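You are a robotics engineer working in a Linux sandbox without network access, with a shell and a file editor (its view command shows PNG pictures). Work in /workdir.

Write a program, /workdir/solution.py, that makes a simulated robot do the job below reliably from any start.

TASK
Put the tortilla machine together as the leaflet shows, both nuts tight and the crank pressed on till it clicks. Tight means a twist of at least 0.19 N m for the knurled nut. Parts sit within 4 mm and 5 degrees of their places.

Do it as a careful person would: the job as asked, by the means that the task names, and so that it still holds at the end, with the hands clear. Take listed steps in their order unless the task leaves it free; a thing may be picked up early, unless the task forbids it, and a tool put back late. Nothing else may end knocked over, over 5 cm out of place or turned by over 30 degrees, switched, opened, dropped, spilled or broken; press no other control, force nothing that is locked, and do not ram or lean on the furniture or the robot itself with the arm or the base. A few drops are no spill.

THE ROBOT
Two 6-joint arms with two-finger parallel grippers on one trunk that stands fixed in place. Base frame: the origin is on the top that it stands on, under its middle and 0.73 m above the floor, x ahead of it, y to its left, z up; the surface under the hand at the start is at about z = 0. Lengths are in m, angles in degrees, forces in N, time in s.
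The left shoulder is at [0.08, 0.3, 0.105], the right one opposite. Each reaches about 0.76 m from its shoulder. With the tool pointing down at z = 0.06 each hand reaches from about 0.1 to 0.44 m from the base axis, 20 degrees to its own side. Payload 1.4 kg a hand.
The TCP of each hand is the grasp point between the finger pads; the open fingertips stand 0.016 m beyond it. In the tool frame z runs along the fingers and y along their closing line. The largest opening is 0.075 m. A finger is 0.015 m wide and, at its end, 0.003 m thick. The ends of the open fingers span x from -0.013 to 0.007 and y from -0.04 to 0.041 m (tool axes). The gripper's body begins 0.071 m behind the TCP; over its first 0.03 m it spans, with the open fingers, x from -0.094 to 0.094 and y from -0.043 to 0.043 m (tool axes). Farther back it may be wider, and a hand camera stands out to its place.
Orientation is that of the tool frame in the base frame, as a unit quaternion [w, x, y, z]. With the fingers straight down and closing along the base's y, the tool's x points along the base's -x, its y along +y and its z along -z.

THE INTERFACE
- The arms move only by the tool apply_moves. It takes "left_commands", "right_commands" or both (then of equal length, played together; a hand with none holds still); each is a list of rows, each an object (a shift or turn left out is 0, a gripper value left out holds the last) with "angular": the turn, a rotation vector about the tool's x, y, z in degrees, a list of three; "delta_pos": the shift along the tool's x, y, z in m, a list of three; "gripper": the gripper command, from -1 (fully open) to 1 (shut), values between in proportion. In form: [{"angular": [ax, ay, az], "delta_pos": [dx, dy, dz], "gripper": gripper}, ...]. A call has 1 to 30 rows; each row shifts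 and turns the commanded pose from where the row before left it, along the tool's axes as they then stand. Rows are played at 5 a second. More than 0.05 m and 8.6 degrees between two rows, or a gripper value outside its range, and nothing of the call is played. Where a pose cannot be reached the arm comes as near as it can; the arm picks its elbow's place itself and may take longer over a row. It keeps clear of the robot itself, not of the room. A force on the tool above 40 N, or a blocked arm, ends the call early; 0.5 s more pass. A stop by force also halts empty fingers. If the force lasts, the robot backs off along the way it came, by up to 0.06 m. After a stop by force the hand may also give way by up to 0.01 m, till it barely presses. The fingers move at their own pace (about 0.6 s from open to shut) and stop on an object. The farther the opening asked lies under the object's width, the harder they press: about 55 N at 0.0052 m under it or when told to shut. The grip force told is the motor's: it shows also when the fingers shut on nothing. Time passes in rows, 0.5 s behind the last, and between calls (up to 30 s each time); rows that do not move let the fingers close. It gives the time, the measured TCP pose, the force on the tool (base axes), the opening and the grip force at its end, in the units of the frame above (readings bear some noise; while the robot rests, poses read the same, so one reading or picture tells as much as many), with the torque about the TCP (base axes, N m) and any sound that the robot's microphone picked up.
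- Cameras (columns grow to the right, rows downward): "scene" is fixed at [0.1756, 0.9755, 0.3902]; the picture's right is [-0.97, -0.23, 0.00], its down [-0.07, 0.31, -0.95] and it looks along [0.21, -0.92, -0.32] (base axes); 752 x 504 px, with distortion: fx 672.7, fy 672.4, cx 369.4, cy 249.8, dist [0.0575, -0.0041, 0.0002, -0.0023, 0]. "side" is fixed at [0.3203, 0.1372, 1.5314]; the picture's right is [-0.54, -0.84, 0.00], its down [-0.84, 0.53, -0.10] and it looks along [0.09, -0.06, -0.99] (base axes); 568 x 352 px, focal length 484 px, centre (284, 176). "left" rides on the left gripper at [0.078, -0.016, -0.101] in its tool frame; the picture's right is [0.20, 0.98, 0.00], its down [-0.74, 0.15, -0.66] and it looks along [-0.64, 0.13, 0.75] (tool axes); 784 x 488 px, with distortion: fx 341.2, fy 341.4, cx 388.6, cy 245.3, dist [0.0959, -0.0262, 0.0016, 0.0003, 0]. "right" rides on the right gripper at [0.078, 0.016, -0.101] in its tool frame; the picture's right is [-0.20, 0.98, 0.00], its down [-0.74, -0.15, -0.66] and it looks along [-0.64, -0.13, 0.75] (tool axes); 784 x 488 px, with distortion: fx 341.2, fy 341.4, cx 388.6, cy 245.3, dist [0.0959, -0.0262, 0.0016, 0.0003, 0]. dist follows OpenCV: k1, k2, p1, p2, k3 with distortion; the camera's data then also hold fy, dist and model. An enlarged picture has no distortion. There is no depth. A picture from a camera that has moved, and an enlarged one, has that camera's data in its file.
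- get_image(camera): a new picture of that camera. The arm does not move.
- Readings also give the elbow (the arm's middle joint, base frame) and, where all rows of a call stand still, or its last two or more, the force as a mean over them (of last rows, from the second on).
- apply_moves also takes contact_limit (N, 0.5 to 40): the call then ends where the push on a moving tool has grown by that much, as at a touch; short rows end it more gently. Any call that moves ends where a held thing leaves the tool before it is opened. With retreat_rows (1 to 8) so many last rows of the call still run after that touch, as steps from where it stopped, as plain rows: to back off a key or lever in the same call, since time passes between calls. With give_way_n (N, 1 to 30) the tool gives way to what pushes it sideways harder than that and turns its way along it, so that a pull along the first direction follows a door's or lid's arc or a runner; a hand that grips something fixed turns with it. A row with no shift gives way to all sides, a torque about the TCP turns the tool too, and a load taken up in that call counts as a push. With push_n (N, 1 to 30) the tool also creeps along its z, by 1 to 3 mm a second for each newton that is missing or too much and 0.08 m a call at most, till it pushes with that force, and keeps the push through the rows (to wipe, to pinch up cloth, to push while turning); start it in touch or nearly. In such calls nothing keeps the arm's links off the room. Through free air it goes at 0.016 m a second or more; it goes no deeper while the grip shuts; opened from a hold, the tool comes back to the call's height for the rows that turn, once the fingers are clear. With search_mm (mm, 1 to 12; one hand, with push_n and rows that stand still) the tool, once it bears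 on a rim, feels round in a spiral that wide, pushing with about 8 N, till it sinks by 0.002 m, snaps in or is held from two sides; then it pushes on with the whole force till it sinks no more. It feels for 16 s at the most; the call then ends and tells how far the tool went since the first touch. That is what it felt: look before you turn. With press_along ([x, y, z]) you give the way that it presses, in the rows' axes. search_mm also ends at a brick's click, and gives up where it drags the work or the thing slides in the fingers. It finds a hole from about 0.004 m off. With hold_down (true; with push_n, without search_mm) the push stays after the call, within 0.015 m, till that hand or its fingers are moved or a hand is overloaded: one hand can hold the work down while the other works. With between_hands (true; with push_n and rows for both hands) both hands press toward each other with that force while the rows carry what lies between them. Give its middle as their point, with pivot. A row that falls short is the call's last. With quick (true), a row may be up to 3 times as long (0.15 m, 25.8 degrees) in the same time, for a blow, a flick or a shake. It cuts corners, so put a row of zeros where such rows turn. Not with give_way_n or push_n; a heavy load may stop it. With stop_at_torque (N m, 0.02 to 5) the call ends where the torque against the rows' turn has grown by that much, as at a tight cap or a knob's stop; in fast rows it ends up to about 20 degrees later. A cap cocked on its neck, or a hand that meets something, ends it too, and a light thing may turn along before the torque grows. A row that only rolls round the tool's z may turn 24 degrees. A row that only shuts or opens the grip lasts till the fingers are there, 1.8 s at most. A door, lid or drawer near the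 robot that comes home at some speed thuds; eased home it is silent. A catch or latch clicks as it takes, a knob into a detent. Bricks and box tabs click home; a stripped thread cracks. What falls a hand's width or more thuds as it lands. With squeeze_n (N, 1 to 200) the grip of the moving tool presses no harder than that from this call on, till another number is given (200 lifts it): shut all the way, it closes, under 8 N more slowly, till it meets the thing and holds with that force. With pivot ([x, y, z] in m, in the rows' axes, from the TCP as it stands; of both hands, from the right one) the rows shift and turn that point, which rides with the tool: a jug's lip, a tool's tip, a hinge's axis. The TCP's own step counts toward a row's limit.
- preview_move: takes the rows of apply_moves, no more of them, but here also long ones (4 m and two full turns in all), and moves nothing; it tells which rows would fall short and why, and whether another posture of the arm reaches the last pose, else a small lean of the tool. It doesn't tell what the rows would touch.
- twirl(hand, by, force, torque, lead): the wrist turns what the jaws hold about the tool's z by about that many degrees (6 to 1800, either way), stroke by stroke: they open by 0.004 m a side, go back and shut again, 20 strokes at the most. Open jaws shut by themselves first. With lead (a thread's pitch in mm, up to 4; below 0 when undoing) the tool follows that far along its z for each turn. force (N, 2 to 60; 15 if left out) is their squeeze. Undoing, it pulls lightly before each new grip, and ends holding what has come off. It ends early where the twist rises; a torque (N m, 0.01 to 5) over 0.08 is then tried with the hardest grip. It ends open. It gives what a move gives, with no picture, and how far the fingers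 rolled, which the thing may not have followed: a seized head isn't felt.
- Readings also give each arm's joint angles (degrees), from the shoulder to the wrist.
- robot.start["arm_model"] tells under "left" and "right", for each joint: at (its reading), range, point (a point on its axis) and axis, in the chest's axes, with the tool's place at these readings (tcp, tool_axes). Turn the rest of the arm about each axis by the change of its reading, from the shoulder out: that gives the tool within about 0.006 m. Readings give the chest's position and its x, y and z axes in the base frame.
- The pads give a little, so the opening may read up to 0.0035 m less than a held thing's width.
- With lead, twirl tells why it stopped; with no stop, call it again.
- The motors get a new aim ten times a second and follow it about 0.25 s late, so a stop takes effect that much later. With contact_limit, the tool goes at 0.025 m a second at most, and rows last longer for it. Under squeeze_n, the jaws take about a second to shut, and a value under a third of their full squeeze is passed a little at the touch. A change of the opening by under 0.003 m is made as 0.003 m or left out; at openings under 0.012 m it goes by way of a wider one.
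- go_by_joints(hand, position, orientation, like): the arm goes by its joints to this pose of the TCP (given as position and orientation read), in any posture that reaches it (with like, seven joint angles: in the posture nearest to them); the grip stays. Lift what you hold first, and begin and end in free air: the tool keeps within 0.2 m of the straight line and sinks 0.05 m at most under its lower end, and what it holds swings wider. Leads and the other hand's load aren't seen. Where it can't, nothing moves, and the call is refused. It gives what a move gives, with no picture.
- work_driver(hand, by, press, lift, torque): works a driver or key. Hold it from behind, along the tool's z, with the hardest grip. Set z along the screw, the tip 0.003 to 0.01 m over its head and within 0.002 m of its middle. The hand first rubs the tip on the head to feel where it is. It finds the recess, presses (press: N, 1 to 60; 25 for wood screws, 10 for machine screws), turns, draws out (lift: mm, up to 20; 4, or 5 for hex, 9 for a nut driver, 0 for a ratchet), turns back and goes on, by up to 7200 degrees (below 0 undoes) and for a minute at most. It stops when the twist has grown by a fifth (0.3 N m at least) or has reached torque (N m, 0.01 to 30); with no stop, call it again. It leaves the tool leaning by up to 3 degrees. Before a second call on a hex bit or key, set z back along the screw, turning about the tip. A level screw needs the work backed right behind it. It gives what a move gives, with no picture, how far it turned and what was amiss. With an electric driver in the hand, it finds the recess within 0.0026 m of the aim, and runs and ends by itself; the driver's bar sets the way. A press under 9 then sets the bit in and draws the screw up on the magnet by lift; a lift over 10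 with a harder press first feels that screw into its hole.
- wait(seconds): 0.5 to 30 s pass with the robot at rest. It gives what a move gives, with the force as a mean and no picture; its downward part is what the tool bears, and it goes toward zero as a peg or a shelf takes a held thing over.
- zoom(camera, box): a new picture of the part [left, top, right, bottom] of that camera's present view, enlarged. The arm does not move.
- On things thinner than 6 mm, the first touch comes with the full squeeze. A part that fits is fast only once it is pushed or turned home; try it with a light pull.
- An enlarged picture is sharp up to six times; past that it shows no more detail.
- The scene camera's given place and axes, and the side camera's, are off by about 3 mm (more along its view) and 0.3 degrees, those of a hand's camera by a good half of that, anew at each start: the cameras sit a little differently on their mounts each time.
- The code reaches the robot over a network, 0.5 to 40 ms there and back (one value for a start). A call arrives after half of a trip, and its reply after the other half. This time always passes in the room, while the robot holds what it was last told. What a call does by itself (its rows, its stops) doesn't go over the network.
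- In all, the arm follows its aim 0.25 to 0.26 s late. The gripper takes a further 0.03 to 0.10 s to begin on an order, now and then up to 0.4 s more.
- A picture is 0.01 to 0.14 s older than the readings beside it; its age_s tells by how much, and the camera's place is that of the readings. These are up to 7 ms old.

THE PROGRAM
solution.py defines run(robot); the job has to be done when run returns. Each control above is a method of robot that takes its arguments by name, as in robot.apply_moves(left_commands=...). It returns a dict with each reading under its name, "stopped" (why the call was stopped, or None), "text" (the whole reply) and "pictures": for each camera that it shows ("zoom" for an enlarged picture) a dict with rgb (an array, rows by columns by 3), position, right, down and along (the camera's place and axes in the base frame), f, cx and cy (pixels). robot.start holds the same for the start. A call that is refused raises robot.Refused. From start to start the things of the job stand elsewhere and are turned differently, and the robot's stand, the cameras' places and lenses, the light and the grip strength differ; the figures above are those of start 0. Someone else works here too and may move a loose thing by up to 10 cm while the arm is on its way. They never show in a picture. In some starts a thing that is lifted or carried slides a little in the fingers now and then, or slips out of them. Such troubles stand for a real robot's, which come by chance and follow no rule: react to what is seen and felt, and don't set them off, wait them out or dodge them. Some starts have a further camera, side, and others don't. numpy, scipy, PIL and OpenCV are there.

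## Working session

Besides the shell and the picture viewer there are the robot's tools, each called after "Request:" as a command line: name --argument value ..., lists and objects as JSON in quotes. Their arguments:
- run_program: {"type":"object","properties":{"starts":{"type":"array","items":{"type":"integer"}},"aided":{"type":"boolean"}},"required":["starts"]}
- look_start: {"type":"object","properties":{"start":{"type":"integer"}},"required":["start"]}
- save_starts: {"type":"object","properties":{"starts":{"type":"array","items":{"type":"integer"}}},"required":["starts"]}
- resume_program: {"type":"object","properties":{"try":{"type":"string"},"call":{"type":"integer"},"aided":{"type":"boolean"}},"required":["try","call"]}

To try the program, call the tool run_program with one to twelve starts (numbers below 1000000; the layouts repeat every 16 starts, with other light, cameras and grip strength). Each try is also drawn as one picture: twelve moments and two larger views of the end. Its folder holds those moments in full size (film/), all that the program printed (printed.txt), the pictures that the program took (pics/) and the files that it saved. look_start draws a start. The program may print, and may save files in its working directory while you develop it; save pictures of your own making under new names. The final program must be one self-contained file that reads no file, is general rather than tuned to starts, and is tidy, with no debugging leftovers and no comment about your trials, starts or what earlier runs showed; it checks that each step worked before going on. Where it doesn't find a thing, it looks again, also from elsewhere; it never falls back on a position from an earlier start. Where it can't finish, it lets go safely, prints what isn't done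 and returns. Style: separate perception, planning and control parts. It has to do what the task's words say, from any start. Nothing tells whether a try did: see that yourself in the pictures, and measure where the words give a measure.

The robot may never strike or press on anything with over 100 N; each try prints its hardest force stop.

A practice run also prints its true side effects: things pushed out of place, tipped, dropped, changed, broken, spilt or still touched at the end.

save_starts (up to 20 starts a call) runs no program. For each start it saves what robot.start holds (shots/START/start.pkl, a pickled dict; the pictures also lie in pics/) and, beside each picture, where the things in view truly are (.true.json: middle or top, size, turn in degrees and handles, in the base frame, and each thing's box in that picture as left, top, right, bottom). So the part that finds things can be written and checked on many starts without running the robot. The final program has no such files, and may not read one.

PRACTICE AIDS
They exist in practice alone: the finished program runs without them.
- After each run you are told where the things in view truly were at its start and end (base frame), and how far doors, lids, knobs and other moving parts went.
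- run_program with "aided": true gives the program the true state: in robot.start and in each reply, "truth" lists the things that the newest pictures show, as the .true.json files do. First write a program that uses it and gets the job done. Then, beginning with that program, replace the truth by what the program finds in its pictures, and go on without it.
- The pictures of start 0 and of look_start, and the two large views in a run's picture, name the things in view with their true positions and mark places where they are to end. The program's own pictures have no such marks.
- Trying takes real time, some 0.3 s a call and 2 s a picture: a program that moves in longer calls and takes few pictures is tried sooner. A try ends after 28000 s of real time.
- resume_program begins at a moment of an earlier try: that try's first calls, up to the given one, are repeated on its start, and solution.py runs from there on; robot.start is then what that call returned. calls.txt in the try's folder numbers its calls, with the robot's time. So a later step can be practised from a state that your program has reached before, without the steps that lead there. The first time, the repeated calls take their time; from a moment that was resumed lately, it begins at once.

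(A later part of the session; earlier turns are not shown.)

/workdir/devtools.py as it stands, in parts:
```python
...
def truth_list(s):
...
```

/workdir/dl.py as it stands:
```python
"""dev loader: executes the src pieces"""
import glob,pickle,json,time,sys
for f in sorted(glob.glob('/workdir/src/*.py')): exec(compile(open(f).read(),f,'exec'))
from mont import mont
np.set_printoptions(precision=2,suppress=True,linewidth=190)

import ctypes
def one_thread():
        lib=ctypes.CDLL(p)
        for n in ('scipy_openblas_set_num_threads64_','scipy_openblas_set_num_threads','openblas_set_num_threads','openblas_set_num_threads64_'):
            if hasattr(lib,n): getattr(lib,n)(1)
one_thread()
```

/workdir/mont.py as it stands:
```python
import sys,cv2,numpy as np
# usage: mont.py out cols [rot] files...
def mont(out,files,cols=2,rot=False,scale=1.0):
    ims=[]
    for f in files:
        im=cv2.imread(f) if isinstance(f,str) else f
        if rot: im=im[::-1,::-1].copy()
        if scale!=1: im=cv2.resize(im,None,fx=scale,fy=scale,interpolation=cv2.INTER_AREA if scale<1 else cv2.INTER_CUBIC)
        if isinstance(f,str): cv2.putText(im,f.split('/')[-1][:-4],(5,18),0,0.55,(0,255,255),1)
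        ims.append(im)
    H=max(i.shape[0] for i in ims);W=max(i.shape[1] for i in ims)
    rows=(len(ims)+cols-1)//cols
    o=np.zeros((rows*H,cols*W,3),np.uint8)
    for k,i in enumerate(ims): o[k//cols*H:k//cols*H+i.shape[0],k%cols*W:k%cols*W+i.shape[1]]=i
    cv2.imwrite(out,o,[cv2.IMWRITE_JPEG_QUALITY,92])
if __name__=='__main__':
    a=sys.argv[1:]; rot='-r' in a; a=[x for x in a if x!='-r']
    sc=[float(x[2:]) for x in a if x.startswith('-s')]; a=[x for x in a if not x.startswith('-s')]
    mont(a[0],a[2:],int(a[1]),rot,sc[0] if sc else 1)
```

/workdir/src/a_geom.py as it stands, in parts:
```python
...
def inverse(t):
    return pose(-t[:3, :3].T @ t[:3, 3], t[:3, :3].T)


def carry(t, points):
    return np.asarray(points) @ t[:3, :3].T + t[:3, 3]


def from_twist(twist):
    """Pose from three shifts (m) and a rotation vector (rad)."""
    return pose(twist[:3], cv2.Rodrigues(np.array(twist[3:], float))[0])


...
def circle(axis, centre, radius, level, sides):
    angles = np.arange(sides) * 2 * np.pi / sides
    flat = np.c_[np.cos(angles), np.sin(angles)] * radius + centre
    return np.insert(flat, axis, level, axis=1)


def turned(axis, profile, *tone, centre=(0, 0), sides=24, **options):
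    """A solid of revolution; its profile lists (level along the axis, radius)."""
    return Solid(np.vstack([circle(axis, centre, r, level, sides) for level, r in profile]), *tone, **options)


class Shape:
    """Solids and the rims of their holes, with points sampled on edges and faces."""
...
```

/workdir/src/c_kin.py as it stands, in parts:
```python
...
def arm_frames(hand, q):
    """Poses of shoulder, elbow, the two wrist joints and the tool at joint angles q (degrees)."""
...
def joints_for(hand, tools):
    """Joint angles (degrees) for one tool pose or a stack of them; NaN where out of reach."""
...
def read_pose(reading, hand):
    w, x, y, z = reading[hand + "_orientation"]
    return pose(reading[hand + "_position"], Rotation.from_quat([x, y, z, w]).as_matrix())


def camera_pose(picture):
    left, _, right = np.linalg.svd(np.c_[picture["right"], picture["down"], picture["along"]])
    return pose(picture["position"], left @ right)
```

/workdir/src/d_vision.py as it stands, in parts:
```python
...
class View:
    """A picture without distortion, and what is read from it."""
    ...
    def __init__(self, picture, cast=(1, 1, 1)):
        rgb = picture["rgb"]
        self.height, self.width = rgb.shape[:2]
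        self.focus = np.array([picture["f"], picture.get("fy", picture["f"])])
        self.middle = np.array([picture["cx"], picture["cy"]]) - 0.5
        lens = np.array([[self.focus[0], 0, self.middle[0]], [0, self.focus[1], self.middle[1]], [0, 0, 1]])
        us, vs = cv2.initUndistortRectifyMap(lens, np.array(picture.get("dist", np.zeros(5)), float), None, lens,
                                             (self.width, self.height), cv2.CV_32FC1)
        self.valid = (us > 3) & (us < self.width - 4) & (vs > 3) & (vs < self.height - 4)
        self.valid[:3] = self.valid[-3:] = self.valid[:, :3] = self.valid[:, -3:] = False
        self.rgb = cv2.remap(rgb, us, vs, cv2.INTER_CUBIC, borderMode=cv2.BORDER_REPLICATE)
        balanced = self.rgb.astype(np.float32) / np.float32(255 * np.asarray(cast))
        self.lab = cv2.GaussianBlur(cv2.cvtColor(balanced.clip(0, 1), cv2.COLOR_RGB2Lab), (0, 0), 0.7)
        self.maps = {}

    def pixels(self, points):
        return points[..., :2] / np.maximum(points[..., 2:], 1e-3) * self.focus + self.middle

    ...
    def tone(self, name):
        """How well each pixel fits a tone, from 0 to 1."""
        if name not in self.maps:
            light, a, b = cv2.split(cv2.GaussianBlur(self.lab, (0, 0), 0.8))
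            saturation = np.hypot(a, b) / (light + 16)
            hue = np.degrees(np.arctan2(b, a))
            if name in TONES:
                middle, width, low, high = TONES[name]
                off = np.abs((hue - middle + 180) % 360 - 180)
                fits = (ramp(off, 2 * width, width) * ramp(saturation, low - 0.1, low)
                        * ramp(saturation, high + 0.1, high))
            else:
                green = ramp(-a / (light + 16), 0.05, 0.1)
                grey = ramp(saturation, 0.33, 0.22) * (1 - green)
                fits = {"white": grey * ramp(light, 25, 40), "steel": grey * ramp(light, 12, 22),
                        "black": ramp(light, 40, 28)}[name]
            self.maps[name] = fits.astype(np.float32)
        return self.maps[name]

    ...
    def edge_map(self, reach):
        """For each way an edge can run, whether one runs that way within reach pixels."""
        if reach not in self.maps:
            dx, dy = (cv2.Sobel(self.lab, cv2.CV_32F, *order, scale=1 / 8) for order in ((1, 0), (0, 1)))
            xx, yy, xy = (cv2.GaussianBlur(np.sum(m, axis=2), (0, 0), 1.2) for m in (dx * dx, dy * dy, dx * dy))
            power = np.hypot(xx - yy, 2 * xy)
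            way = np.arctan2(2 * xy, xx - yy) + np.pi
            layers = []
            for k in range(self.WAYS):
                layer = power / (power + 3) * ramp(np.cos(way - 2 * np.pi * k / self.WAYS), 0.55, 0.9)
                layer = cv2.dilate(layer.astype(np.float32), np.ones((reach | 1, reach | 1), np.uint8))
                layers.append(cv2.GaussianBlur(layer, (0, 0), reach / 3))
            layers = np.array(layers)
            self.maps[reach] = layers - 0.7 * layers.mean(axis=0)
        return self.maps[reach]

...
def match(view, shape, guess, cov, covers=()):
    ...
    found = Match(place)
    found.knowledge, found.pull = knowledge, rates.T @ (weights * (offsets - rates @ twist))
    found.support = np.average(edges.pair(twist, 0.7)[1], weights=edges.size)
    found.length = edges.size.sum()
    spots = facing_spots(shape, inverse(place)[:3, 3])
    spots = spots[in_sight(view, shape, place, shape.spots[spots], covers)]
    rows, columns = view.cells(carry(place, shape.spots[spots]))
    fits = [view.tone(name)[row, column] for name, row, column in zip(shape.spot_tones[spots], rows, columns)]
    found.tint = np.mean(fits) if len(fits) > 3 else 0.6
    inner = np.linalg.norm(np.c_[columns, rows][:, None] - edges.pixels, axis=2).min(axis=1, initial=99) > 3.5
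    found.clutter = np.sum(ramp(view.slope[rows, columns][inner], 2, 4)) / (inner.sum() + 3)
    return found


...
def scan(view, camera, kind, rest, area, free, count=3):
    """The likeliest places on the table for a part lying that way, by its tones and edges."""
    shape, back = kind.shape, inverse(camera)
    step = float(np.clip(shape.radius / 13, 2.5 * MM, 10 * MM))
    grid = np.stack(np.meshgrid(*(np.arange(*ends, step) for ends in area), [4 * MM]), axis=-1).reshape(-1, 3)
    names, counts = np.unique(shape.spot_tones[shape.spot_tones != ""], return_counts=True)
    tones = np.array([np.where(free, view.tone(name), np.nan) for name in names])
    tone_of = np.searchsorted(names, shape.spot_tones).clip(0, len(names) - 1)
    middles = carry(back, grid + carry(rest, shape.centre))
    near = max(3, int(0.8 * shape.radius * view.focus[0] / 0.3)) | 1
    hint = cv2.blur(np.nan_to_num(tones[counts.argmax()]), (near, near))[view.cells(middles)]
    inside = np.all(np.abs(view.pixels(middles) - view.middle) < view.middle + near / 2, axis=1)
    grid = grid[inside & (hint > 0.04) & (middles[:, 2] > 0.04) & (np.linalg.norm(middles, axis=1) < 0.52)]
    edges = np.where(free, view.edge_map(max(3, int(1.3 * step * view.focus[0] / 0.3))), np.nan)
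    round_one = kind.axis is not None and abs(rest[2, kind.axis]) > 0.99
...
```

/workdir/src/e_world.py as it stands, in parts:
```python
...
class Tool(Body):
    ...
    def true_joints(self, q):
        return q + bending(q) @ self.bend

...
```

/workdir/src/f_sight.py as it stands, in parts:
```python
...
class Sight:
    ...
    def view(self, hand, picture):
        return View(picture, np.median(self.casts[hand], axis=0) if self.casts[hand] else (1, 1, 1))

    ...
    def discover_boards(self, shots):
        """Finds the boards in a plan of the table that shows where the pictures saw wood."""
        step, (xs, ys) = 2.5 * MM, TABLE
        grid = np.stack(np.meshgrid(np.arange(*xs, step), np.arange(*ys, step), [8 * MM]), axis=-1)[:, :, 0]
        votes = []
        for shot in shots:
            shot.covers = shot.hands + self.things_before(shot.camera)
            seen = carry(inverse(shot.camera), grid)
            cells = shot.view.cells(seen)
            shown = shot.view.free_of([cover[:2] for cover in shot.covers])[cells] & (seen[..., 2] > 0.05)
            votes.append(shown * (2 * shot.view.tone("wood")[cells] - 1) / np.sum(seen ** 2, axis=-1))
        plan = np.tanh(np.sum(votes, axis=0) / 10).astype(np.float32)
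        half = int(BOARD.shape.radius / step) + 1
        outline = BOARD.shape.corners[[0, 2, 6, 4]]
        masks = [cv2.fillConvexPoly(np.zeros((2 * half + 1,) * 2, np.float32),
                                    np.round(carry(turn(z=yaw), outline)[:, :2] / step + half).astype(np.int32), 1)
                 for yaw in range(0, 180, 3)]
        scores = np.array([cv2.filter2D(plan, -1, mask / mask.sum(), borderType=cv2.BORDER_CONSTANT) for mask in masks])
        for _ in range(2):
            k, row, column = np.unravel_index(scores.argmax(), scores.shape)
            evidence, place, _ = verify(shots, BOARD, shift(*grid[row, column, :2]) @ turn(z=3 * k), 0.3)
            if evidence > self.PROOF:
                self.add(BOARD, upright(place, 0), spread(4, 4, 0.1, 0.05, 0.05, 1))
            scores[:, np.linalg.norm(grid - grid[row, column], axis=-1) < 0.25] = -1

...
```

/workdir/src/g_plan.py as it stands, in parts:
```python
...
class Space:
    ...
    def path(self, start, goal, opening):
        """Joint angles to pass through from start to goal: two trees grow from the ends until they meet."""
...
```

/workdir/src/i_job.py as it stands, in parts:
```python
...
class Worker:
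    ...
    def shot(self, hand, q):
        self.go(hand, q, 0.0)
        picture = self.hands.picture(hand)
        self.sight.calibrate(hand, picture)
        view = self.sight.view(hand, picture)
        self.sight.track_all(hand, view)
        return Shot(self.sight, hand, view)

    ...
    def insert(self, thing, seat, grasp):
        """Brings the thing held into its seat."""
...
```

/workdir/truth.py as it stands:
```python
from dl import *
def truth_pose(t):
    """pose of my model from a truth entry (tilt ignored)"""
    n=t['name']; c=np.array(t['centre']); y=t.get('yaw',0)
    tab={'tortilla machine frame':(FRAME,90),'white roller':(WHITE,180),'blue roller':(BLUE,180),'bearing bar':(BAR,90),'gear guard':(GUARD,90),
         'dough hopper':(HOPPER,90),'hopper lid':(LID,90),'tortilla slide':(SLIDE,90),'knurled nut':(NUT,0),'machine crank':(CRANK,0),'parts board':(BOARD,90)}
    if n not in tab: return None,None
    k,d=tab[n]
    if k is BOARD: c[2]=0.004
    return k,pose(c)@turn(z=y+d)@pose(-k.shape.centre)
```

```bash
cd /workdir; cat > t21.py <<'E'
from dl import *
import sys
def moves(run):
    out=[]
    with open(glob.glob('/workdir/runs/%s*/moves.pkl'%run)[0],'rb') as f:
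        while True:
            try: out.append(pickle.load(f))
            except EOFError: return out
if __name__=='__main__':
  M=moves(sys.argv[1]); a,b=map(int,sys.argv[2:4])
  for n,k,rep,load in M:
    if a<=n<=b:
        hand='left' if 'left_commands' in k else 'right'
        q=joints_for(hand,read_pose(rep,hand)); F=arm_frames(hand,q)
        print(n,hand[0],len(k[hand+'_commands']),'q',np.round(q),'elb',F[1][:3,3].round(3)*1e3,'bend',F[2][:3,3].round(3)*1e3,'swiv',F[3][:3,3].round(3)*1e3,'tcp',F[4][:3,3].round(3)*1e3,'F',np.round(rep[hand+'_contact_force']),[ (x,rep[x]) for x in rep if 'leant' in x])
E
python t21.py 020_start3 174 182; python t21.py 020_start3 350 380; python - <<'E'
import sys; sys.path.insert(0,'/workdir')
from t21 import *
for n,k,rep,load in moves('020_start3'):
    if n in(179,365): print(rep['text'])
E
```

```text
174 r 4 q [ 13.   1. 123.  17.  96.   9.] elb [  85. -294.  369.] bend [ 316. -242.  282.] swiv [ 362. -232.  224.] tcp [ 434. -226.   68.] F [-1.  0. -0.] []
176 r 7 q [ 13.   2. 123.  16.  96.   9.] elb [  87. -294.  369.] bend [ 317. -240.  280.] swiv [ 363. -230.  223.] tcp [ 435. -224.   68.] F [1. 1. 0.] []
177 r 4 q [ 13.   5. 122.  14.  96.   9.] elb [ 101. -291.  368.] bend [ 327. -240.  269.] swiv [ 373. -229.  212.] tcp [ 445. -224.   56.] F [-1.  1.  2.] []
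178 r 2 q [ 13.   5. 122.  13.  96.   9.] elb [ 100. -291.  368.] bend [ 327. -239.  269.] swiv [ 373. -229.  212.] tcp [ 447. -224.   57.] F [1. 0. 0.] []
179 r 6 q [ 13.   3. 120.  22.  96.   9.] elb [  95. -292.  369.] bend [ 327. -240.  284.] swiv [ 368. -231.  223.] tcp [ 428. -227.   62.] F [-2. -0. -6.] [('the right forearm leant on something, up to 11 N', '')]
181 r 25 q [ 61.  18.  74.  63. 127.  54.] elb [ 109. -212.  356.] bend [230.   3. 410.] swiv [246.  30. 344.] tcp [329.  33. 193.] F [-2. -6. -6.] [('the right forearm leant on something, up to 11 N', '')]
350 r 2 q [ 22.  31.  82.  70.  66. 114.] elb [ 205. -242.  331.] bend [ 436. -149.  288.] swiv [ 432. -150.  214.] tcp [402. -50.  78.] F [-2. -1.  1.] []
351 r 2 q [ 22.  31.  82.  70.  66. 114.] elb [ 205. -241.  331.] bend [ 436. -147.  288.] swiv [ 432. -148.  215.] tcp [402. -48.  78.] F [-2. -1. -1.] []
352 r 2 q [ 22.  31.  82.  70.  66. 114.] elb [ 205. -241.  331.] bend [ 436. -148.  288.] swiv [ 432. -149.  214.] tcp [402. -49.  78.] F [-1. -0. -1.] []
354 r 4 q [ 22.  31.  82.  70.  66. 114.] elb [ 206. -241.  331.] bend [ 437. -148.  290.] swiv [ 433. -150.  216.] tcp [403. -50.  79.] F [-1.  0.  0.] []
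355 r 5 q [ 21.  32.  76.  80.  67. 112.] elb [ 211. -243.  328.] bend [ 446. -154.  309.] swiv [ 437. -158.  236.] tcp [398. -62.  98.] F [-7. -1. -3.] [('the right forearm leant on something, up to 6 N', '')]
357 r 30 q [38.  6. 83. 81. 91. -0.] elb [  98. -271.  368.] bend [ 290. -122.  433.] swiv [ 301. -114.  360.] tcp [ 291. -125.  189.] F [-2. -4. -3.] [('the right forearm leant on something, up to 17 N', '')]
359 r 7 q [60. -8. 92. 83. 90.  0.] elb [  51. -315.  366.] bend [ 169. -109.  452.] swiv [178. -94. 380.] tcp [176. -98. 208.] F [2. 1. 1.] []
361 r 20 q [32. 43. 55. 76. 81. 49.] elb [ 228. -194.  300.] bend [440. -60. 326.] swiv [446. -56. 252.] tcp [404. -12.  91.] F [-4.  1.  4.] [('the right forearm leant on something, up to 11 N', '')]
363 r 3 q [32. 42. 56. 75. 81. 50.] elb [ 228. -195.  300.] bend [440. -61. 323.] swiv [447. -57. 250.] tcp [407. -14.  88.] F [-2.  7.  7.] [('the right forearm leant on something, up to 18 N', '')]
365 r 8 q [30. 49. 60. 79. 81. 50.] elb [ 250. -191.  279.] bend [468. -66. 257.] swiv [459. -71. 183.] tcp [388. -44.  29.] F [-3. -3. -1.] [('the right forearm leant on something, up to 22 N', '')]
366 r 3 q [30. 46. 57. 81. 82. 49.] elb [ 240. -195.  290.] bend [458. -69. 296.] swiv [455. -71. 222.] tcp [395. -40.  64.] F [-4. -3. -2.] []
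368 r 7 q [28. 46. 56. 84. 69. 41.] elb [ 247. -201.  287.] bend [469. -83. 291.] swiv [461. -88. 218.] tcp [376. -35.  79.] F [-11.   2.   0.] [('the right forearm leant on something, up to 17 N', '')]
370 r 5 q [28. 44. 60. 80. 83. 51.] elb [ 241. -206.  294.] bend [465. -89. 292.] swiv [459. -92. 218.] tcp [399. -64.  60.] F [-6.  1.  0.] [('the right forearm leant on something, up to 12 N', '')]
372 r 4 q [29. 48. 57. 82. 84. 52.] elb [ 250. -195.  281.] bend [470. -73. 272.] swiv [461. -78. 199.] tcp [393. -57.  42.] F [-6. -1. -0.] [('the right forearm leant on something, up to 14 N', '')]
374 r 2 q [29. 52. 56. 84. 85. 52.] elb [ 260. -188.  267.] bend [479. -66. 245.] swiv [465. -73. 173.] tcp [387. -59.  20.] F [-5. -1.  0.] [('the right forearm leant on something, up to 11 N', '')]
375 r 7 q [30. 51. 56. 84. 85. 52.] elb [ 255. -189.  272.] bend [474. -65. 259.] swiv [462. -72. 187.] tcp [389. -56.  32.] F [ 0.  0. -1.] []
376 r 4 q [31. 50. 60. 80. 85. 53.] elb [ 251. -187.  275.] bend [467. -60. 249.] swiv [456. -66. 176.] tcp [385. -50.  20.] F [8. 5. 1.] []
377 r 7 q [31. 50. 60. 80. 85. 52.] elb [ 251. -188.  276.] bend [466. -60. 248.] swiv [456. -67. 175.] tcp [383. -51.  20.] F [ 1.  2. -0.] []
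378 r 2 q [30. 50. 61. 80. 84. 52.] elb [ 250. -188.  276.] bend [466. -61. 248.] swiv [456. -67. 175.] tcp [383. -51.  20.] F [ 1.  1. -0.] []
379 r 7 q [30. 47. 58. 83. 84. 52.] elb [ 244. -192.  285.] bend [461. -64. 279.] swiv [452. -69. 206.] tcp [383. -51.  49.] F [ 0. -0. -2.] []
t: 288.3
left_position: [0.2608, 0.4162, 0.209]
left_orientation: [0.11, -0.256, 0.96, 0.031]
left_contact_force: [0.8, -0.6, -1.6]
left_wrist_torque: [0.0, -0.01, 0.05]
left_opening: 0.0292
left_gripper_force: 0.1
left_joint angles: [-29.9, -8.0, 0.0, 91.6, 83.2, 90.2, -0.2]
left_elbow: [0.046, 0.2921, 0.3662]
right_position: [0.4283, -0.227, 0.062]
right_orientation: [0.303, -0.015, 0.953, 0.01]
right_contact_force: [-1.5, -0.3, -5.5]
right_wrist_torque: [-0.02, 0.31, -0.02]
right_opening: 0.0024
right_gripper_force: 58.7
right_joint angles: [12.7, 3.4, 0.0, 119.9, 21.8, 95.7, 9.1]
right_elbow: [0.095, -0.2919, 0.3689]
right joints allow a turn about the tool's z of: [110.0, -130.0]
the right forearm leant on something, up to 11 N
chest position: [0.0001, -0.0, 0.105]
chest axes: [[1.0, 0.0, 0.0], [0.0, 1.0, 0.0001], [0.0, -0.0001, 1.0]]
t: 560.0
left_position: [0.2609, 0.4166, 0.2076]
left_orientation: [0.109, -0.258, 0.96, 0.027]
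left_contact_force: [0.9, 0.0, 0.2]
left_wrist_torque: [-0.03, 0.01, 0.01]
left_opening: 0.0
left_gripper_force: 44.4
left_joint angles: [-30.2, -7.8, 0.0, 91.8, 83.1, 89.8, -0.1]
left_elbow: [0.0459, 0.2922, 0.3671]
right_position: [0.388, -0.0443, 0.0289]
right_orientation: [-0.098, 0.181, 0.978, 0.015]
right_contact_force: [-3.3, -2.7, -0.9]
right_wrist_torque: [0.06, -0.01, -0.05]
right_opening: 0.034
right_gripper_force: 0.5
right_joint angles: [29.9, 48.9, 0.0, 59.9, 78.7, 81.4, 50.3]
right_elbow: [0.2499, -0.1909, 0.2792]
right joints allow a turn about the tool's z of: [60.0, -170.0]
the right forearm leant on something, up to 22 N
chest position: [0.0001, -0.0, 0.105]
chest axes: [[1.0, 0.0, 0.0], [0.0, 1.0, 0.0], [0.0, 0.0, 1.0]]
stops so far: 1, the hardest at 104 N
stopped in row 6 (right hand): the force on the tool passed its limit at 104 N (the readings are from after the stop); the commanded pose is now the measured one
```

```bash
cd /workdir; python - <<'E'
import cv2,numpy as np
ims=[cv2.imread('/workdir/runs/020_start3/film/%s.png'%n) for n in('08_329s','11_623s')]
print(ims[0].shape)
cv2.imwrite('v/a.jpg',np.vstack([cv2.resize(i[0:330,120:700],None,fx=2,fy=2,interpolation=cv2.INTER_CUBIC) for i in ims]))
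E
```

```text
(400, 640, 3)
```

View /workdir/v/a.jpg

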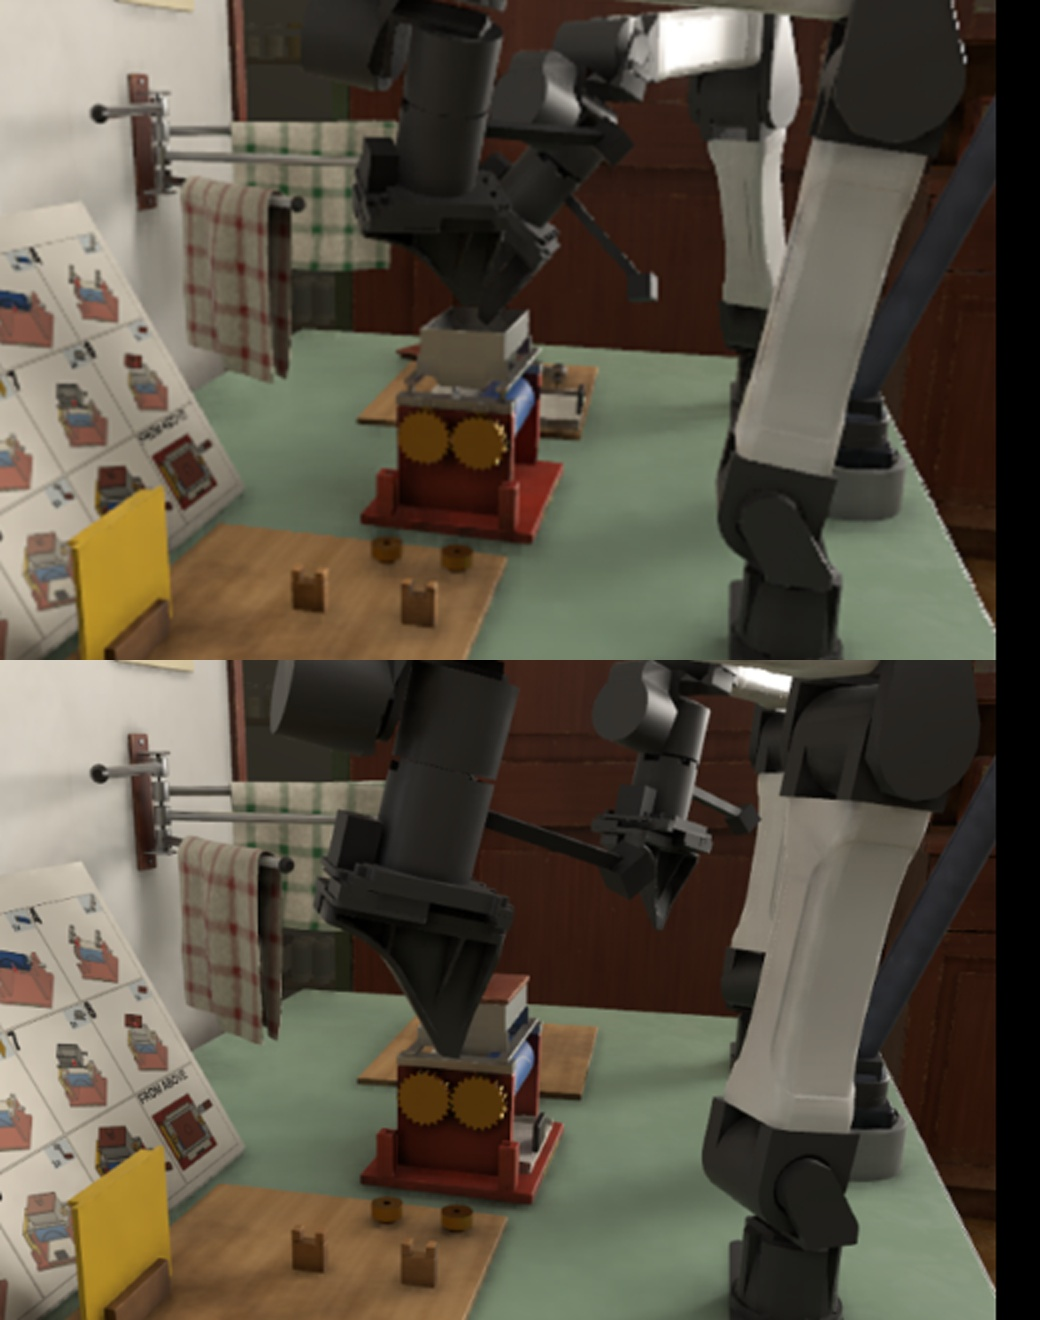

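```bash
cd /workdir; cat > t22.py <<'E'
from devtools import *
import sys
s=int(sys.argv[1]); cam=sys.argv[2]
st=pickle.load(open(f'shots/{s}/start.pkl','rb'))
print(list(st['pictures']))
pic=st['pictures'][cam]; v=View(pic); C=inverse(camera_pose(pic)); S=2 if cam=='scene' else 3
im=cv2.resize(v.rgb[...,::-1],None,fx=S,fy=S,interpolation=cv2.INTER_CUBIC)
im=(255*(im/255)**0.6).astype(np.uint8)
def dots(P,col):
    for p in v.pixels(carry(C,P)): cv2.circle(im,(int((p[0]+.5)*S),int((p[1]+.5)*S)),1,col,-1)
W=Shape([box((-30, 74), (-35, 35), (-35, 35)), box((44, 104), (-30, 30), (-35, 100))])
for hand in HANDS:
    q=joints_for(hand,read_pose(st,hand)); F=arm_frames(hand,q)
    dots(carry(F[2],W.points),(0,255,0)); dots(carry(F[4],PALM),(0,255,255))
    for f in F: dots(f[None,:3,3],(0,0,255))
fy=[t for t in truth_list(s) if 'frame' in t['name']][0]['centre'][1]
for p in ((0.5,fy-0.337,0.28),(0.569,fy-0.155,0.25),(0.657,fy-0.351,0.28)):
    u=v.pixels(carry(C,np.array([p])))[0]; cv2.circle(im,(int((u[0]+.5)*S),int((u[1]+.5)*S)),6,(255,0,255),1)
cv2.imwrite('v/%s.jpg'%sys.argv[3],im)
E
python t22.py 2 scene a; python t22.py 0 side b;  for s in $(seq 0 15); do ls shots/$s/pics | grep -c side; done | tr '\n' ' '
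```

```text
['scene', 'right', 'left', 'side']
['scene', 'right', 'left', 'side']
3 3 3 3 3 3 3 3 3 3 3 3 3 3 3 3 
```

View /workdir/v/a.jpg

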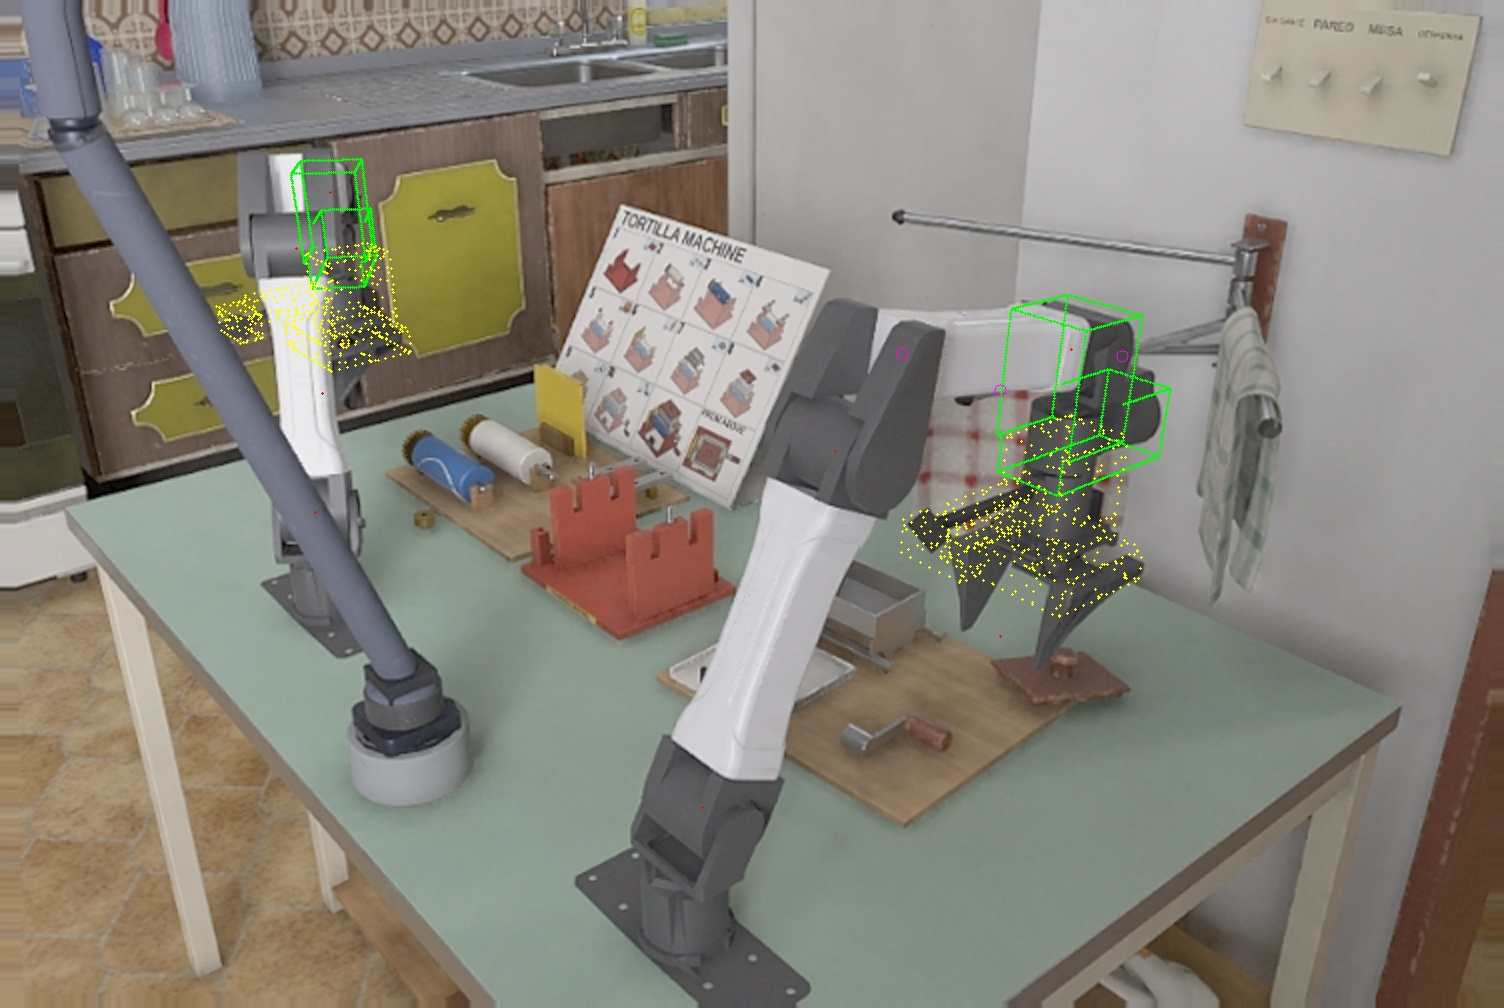

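View /workdir/v/b.jpg

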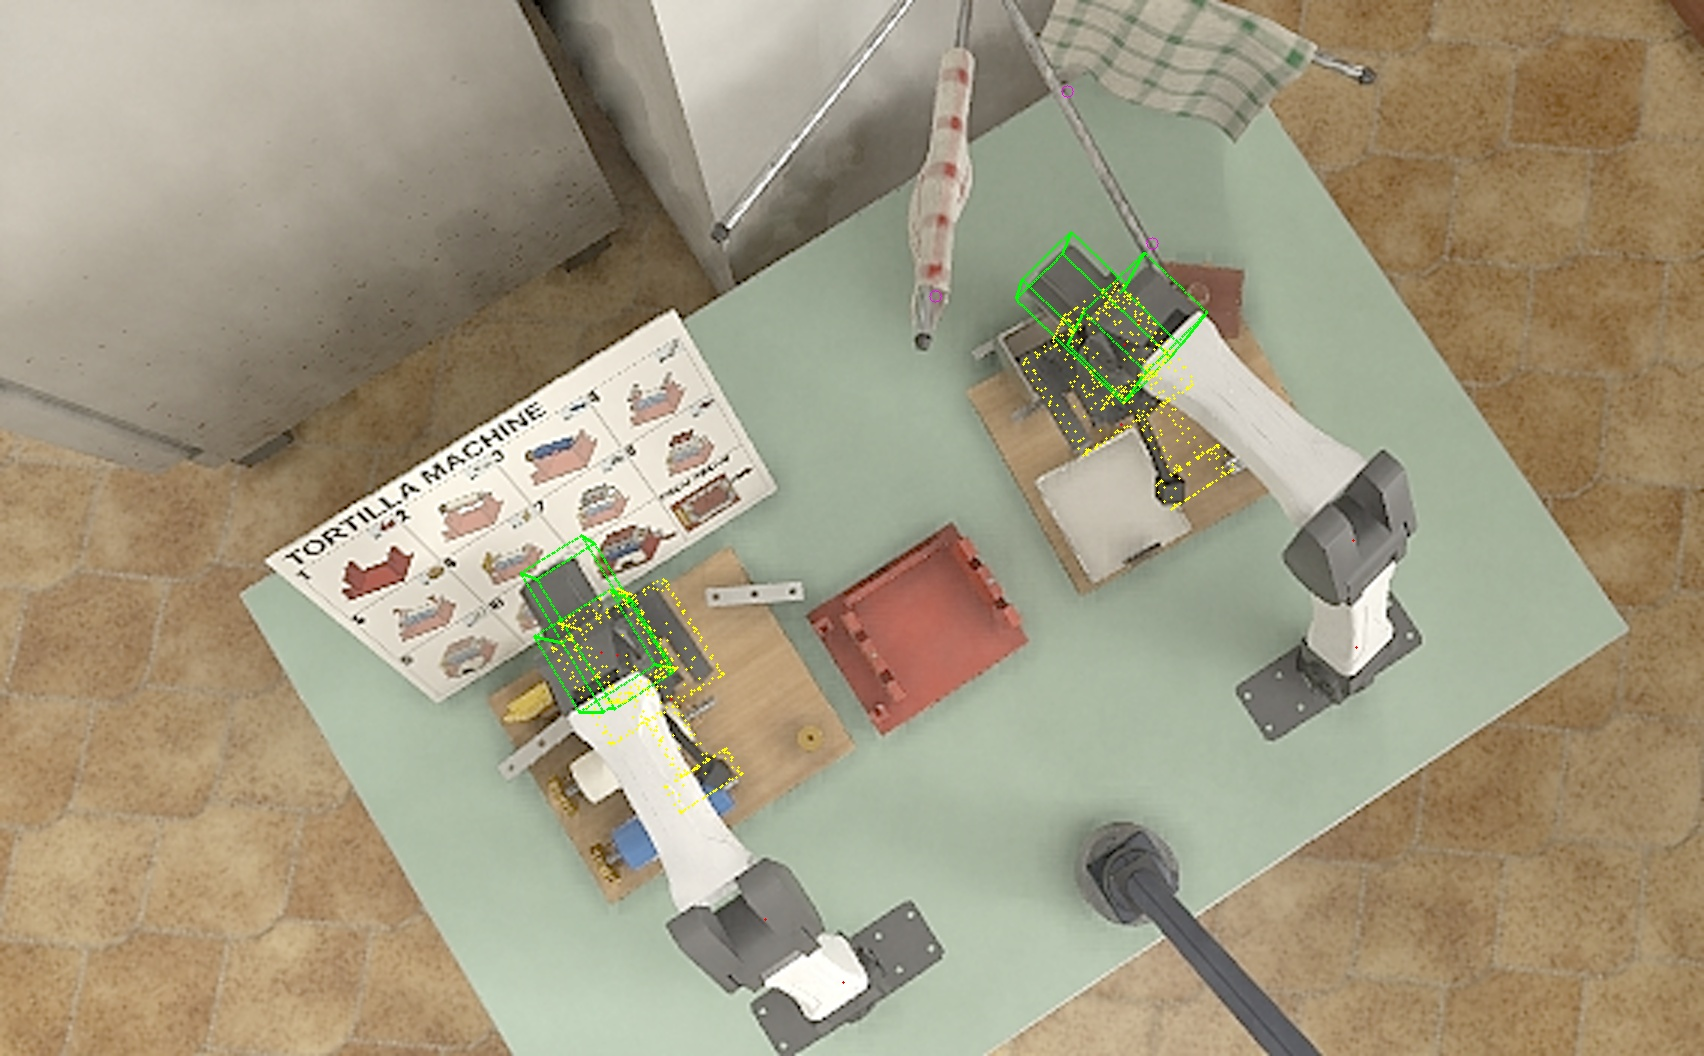

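```bash
cd /workdir; cat > t23.py <<'E'
from devtools import *
ims=[]
for s in (2,6,11,14,3,4):
    st=pickle.load(open(f'shots/{s}/start.pkl','rb')); pic=st['pictures']['side']; v=View(pic); C=inverse(camera_pose(pic))
    fy=[t for t in truth_list(s) if 'frame' in t['name']][0]['centre'][1]
    xs=np.arange(0.85,0.35,-0.001); ys=fy+np.arange(0.15,-0.65,-0.001)
    G=np.stack(np.meshgrid(xs,ys,[0.28],indexing='ij'),-1)[:,:,0]
    uv=v.pixels(carry(C,G)).astype(np.float32)
    im=cv2.remap(v.rgb[...,::-1].copy(),uv,None,cv2.INTER_CUBIC)
    for x in (0.4,0.45,0.5,0.55,0.6):
        r=int(round((0.85-x)*1000)); cv2.line(im,(0,r),(799,r),(255,0,255),1); cv2.putText(im,str(x),(0,r-2),0,0.4,(255,0,255))
    for y in np.arange(0.1,-0.65,-0.1):
        c=int(round((0.15-y)*1000)); cv2.line(im,(c,0),(c,20),(255,0,255),1); cv2.putText(im,'%.1f'%y,(c+2,15),0,0.4,(255,0,255))
    ims.append(im[:500,:800])
cv2.imwrite('v/a.jpg',np.vstack([np.hstack(ims[i:i+2]) for i in range(0,6,2)]))
E
python t23.py
```

```text
(no output)
```

View /workdir/v/a.jpg

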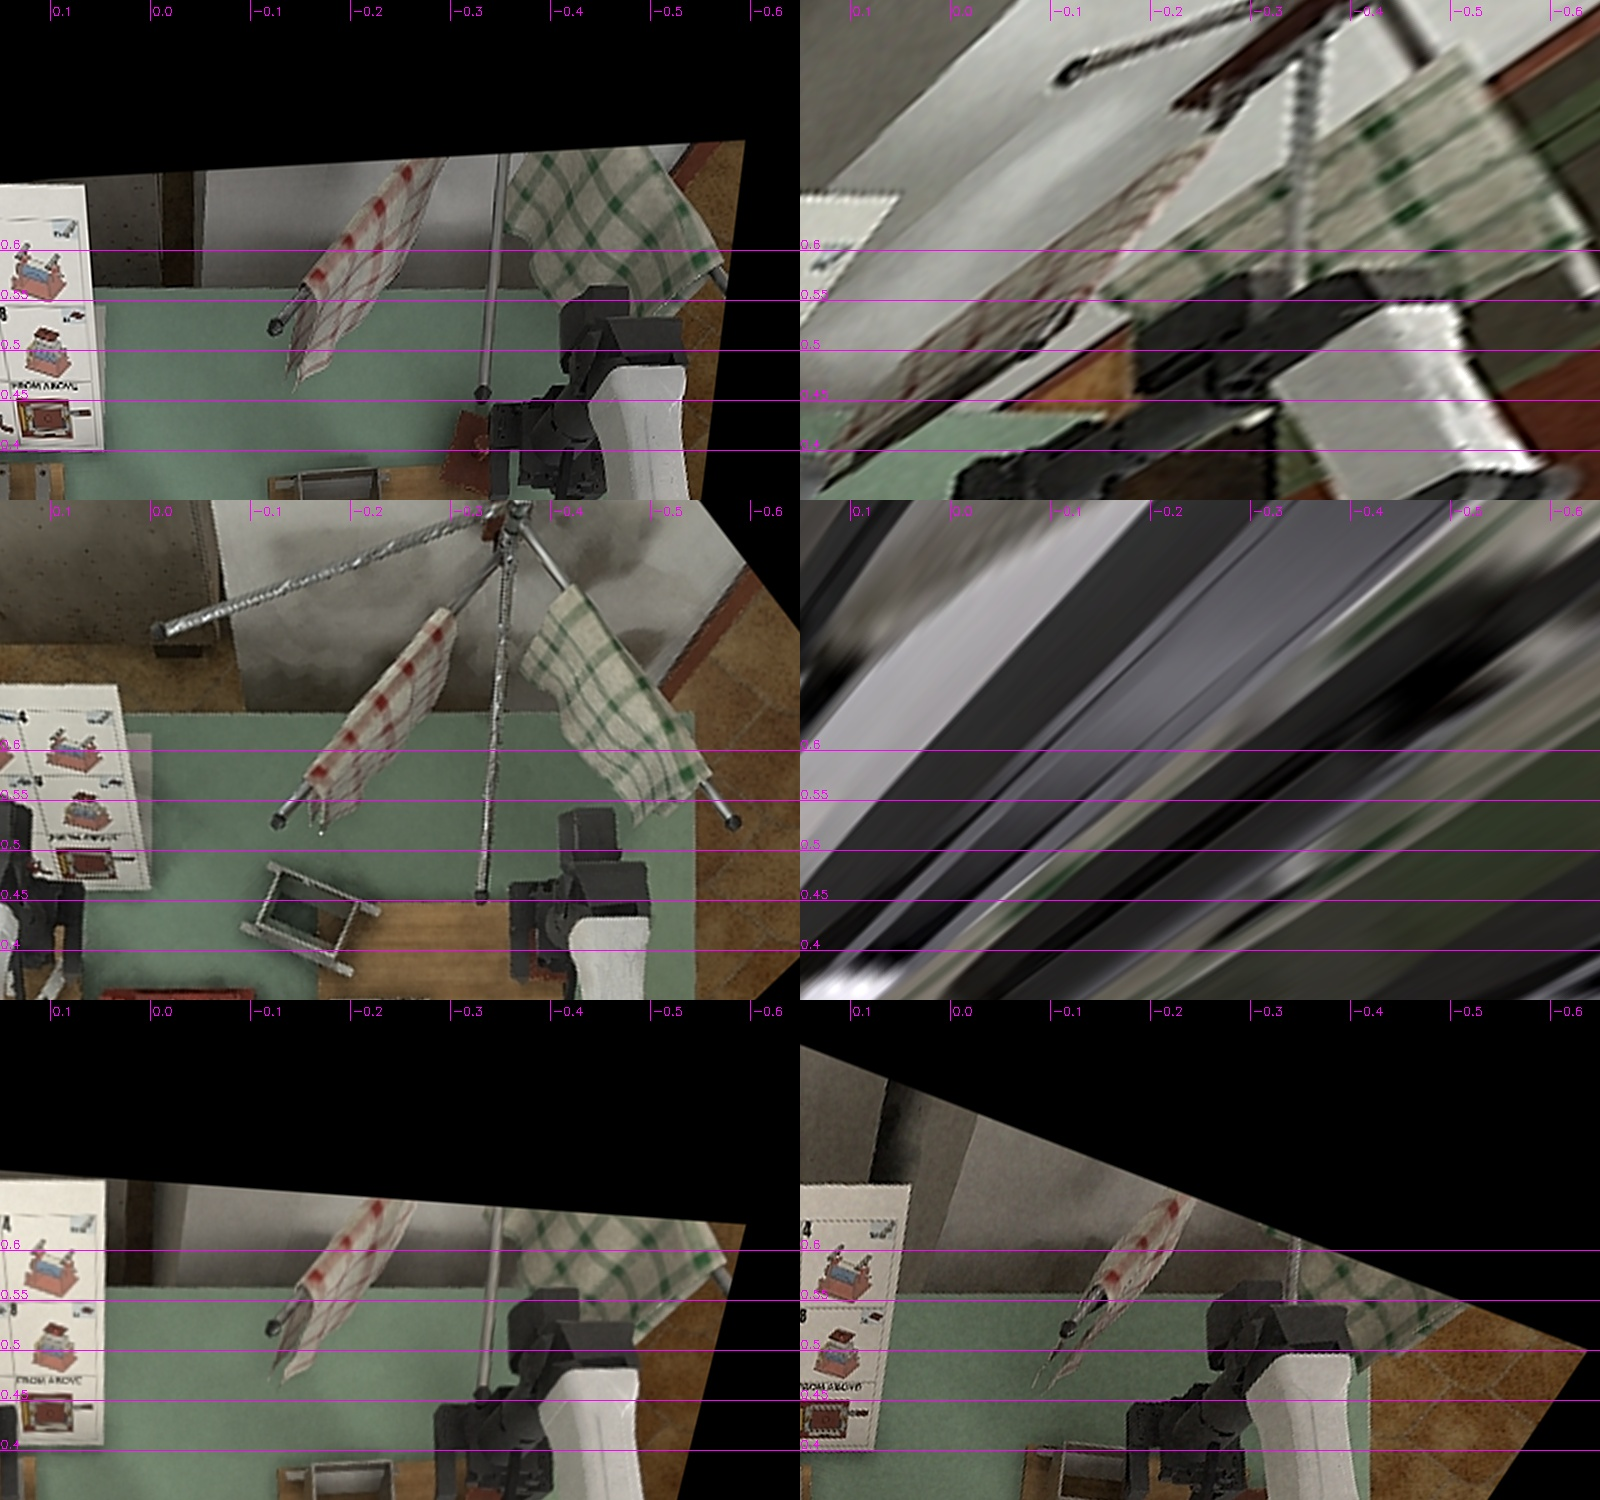

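```bash
cd /workdir; cat > t24.py <<'E'
from devrun import *
from t21 import moves
import sys
run=sys.argv[1]; s=int(run.split('start')[1]); fy=[t for t in truth_list(s) if 'frame' in t['name']][0]['centre'][1]
ck=sorted(glob.glob('runs/%s/st/*.pkl'%run),key=lambda p:int(p.split('/')[-1][:-4]))[-1]
job=load(ck,None); st=pickle.load(open(f'shots/{s%16}/start.pkl','rb'))
piv=np.array([0.856,fy-0.368])
rods={'second':((0.455,fy-0.333),0.28),'lowest':((0.535,fy-0.128),0.25),'third':((0.525,fy-0.58),0.31)}
def dist(P,tip,z):
    a=np.r_[piv,z]; b=np.r_[tip,z]; t=np.clip((P-a)@(b-a)/((b-a)@(b-a)),0,1)
    return np.linalg.norm(P-a-t[:,None]*(b-a),axis=1)-0.009
W=Shape([box((-30, 74), (-35, 35), (-35, 35)), turned(2,[(-30,29),(95,29)],centre=(74,0))]); WP=np.vstack([W.points,W.spots])
aim={h:read_pose(st,h) for h in HANDS}
for n,k,rep,ld in moves(run):
    if 'right_commands' not in k: continue
    tool=job.world.tools['right']; end=read_pose(rep,'right'); rows=k['right_commands']
    T=aim['right']; out=[]
    for r in rows:
        T=T@from_twist(np.r_[r.get('delta_pos',[0,0,0]),np.radians(r.get('angular',[0,0,0]))]); out.append(T)
    aim['right']=T if not rep['stopped'] else end
    best=(1,)
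    for i,T in enumerate(out):
        q=joints_for('right',T)
        if np.isnan(q).any(): continue
        F=arm_frames('right',tool.true_joints(q))
        for nm,P in (('wrist',carry(F[2],WP)),('palm',carry(F[4],PALM))):
            for rn,(tip,z) in rods.items():
                best=min(best,(dist(P+tool.offset,tip,z).min(),nm,rn,i))
    lean=[x for x in rep if 'leant' in x]
    if best[0]<0.012 or lean: print(n,'%.0f'%(best[0]*1e3),best[1:],len(rows),lean,ld)
E
for r in 020_start3 020_start6 019_start8; do echo $r; python t24.py $r; done
```

```text
020_start3
115 7 ('palm', 'second', 6) 18 [] []
131 2 ('palm', 'second', 9) 19 [] []
174 -0 ('wrist', 'second', 3) 4 [] []
176 1 ('wrist', 'second', 4) 7 [] []
177 -0 ('wrist', 'second', 0) 4 [] []
178 1 ('wrist', 'second', 0) 2 [] []
179 -8 ('wrist', 'second', 0) 6 ['the right forearm leant on something, up to 11 N'] ['hopper']
181 -5 ('palm', 'second', 7) 25 ['the right forearm leant on something, up to 11 N'] ['hopper']
220 -8 ('palm', 'second', 17) 24 [] []
230 2 ('wrist', 'second', 6) 27 [] ['lid']
344 -8 ('wrist', 'second', 7) 12 [] ['crank']
355 33 ('wrist', 'second', 4) 5 ['the right forearm leant on something, up to 6 N'] []
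357 40 ('wrist', 'second', 0) 30 ['the right forearm leant on something, up to 17 N'] []
361 -8 ('wrist', 'lowest', 18) 20 ['the right forearm leant on something, up to 11 N'] []
363 4 ('wrist', 'lowest', 0) 3 ['the right forearm leant on something, up to 18 N'] []
365 17 ('wrist', 'lowest', 4) 8 ['the right forearm leant on something, up to 22 N'] []
366 -4 ('wrist', 'lowest', 2) 3 [] []
368 3 ('wrist', 'lowest', 0) 7 ['the right forearm leant on something, up to 17 N'] []
370 20 ('wrist', 'lowest', 4) 5 ['the right forearm leant on something, up to 12 N'] []
372 20 ('wrist', 'lowest', 3) 4 ['the right forearm leant on something, up to 14 N'] []
374 13 ('wrist', 'lowest', 1) 2 ['the right forearm leant on something, up to 11 N'] []
381 -2 ('wrist', 'lowest', 2) 18 [] ['crank']
402 -7 ('wrist', 'second', 4) 20 [] []
020_start6
224 -1 ('palm', 'lowest', 6) 22 [] ['hopper']
238 -7 ('wrist', 'second', 24) 29 [] []
248 -8 ('wrist', 'second', 5) 21 [] ['lid']
389 -3 ('palm', 'second', 7) 19 [] []
399 -7 ('wrist', 'second', 5) 15 [] ['crank']
019_start8
198 8 ('palm', 'second', 12) 30 [] []
242 8 ('palm', 'second', 6) 15 [] []
344 10 ('wrist', 'second', 9) 14 [] []
```

```bash
cd /workdir
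python - <<'E'
import re
p='/workdir/src/d_vision.py'; s=open(p).read()
s=s.replace("""        self.maps = {}

    def pixels""","""        self.maps, self.edges = {}, (None, None)

    def pixels""")
s=s.replace("self.maps[name] = fits.astype(np.float32)","self.maps[name] = fits.astype(np.float16)")
s=s.replace("""        if reach not in self.maps:
""","""        if reach != self.edges[0]:
""")
s=s.replace("""            self.maps[reach] = layers - 0.7 * layers.mean(axis=0)
        return self.maps[reach]""","""            self.edges = reach, (layers - 0.7 * layers.mean(axis=0)).astype(np.float16)
        return self.edges[1].astype(np.float32)""")
s=s.replace("tones = np.array([np.where(free, view.tone(name), np.nan) for name in names])","tones = np.array([np.where(free, view.tone(name), np.nan) for name in names], np.float32)")
s=s.replace("found.tint = np.mean(fits) if","found.tint = np.mean(fits, dtype=float) if")
open(p,'w').write(s)
p='/workdir/src/f_sight.py'; s=open(p).read()
s=s.replace('(2 * shot.view.tone("wood")[cells] - 1)','(2 * shot.view.tone("wood")[cells].astype(float) - 1)')
open(p,'w').write(s)
E
cat t8.py; ls runs/020_start3/pics | head -8; ls runs/020_start3/pics | wc -l
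```

```text
from devtools import *
import dl
ov=verify; VV=[]
def vf(shots,kind,place,tilt):
    r=ov(shots,kind,place,tilt); VV.append(round(float(r[0]),2)); return r
dl.verify=vf
for s in map(int,sys.argv[1:]):
    L=survey_log(s); st=pickle.load(open(f'shots/{s}/start.pkl','rb')); t0=time.time()
    w=World(st); si=Sight(w,st); shots=[]
    for h,r,p,_ in L:
        w.follow_reply(r); w.follow_picture(h,p); shots.append(Shot(si,h,si.view(h,p)))
    for group in ([FRAME],[SLIDE,BLUE,HOPPER],[GUARD,WHITE,LID,BAR,BAR,NUT,NUT,CRANK]):
        for k in group:
            VV.clear(); t=si.discover_stored(shots,k) if k in STORED else si.discover(shots,k,k.rests[:1]) or si.discover(shots,k,k.rests[1:]); print(k.name[:5],max(VV,default=None),end=' ')
        if CRANK in group: VV.clear(); si.discover_boards(shots); print('boards',VV)
        si.register(shots)
    print('\n',s,'%.0fs'%(time.time()-t0),compare(w,truth_list(s)))
    mont(f'v/s{s}.jpg',[overlay(x.view,[(t.kind.shape,inverse(x.camera)@t.pose,(0,255,0)) for t in w.things]) for x in shots],3,scale=0.7)
000_left.json
000_left.png
000_right.json
000_right.png
000_scene.json
000_scene.png
000_side.json
000_side.png
240
```

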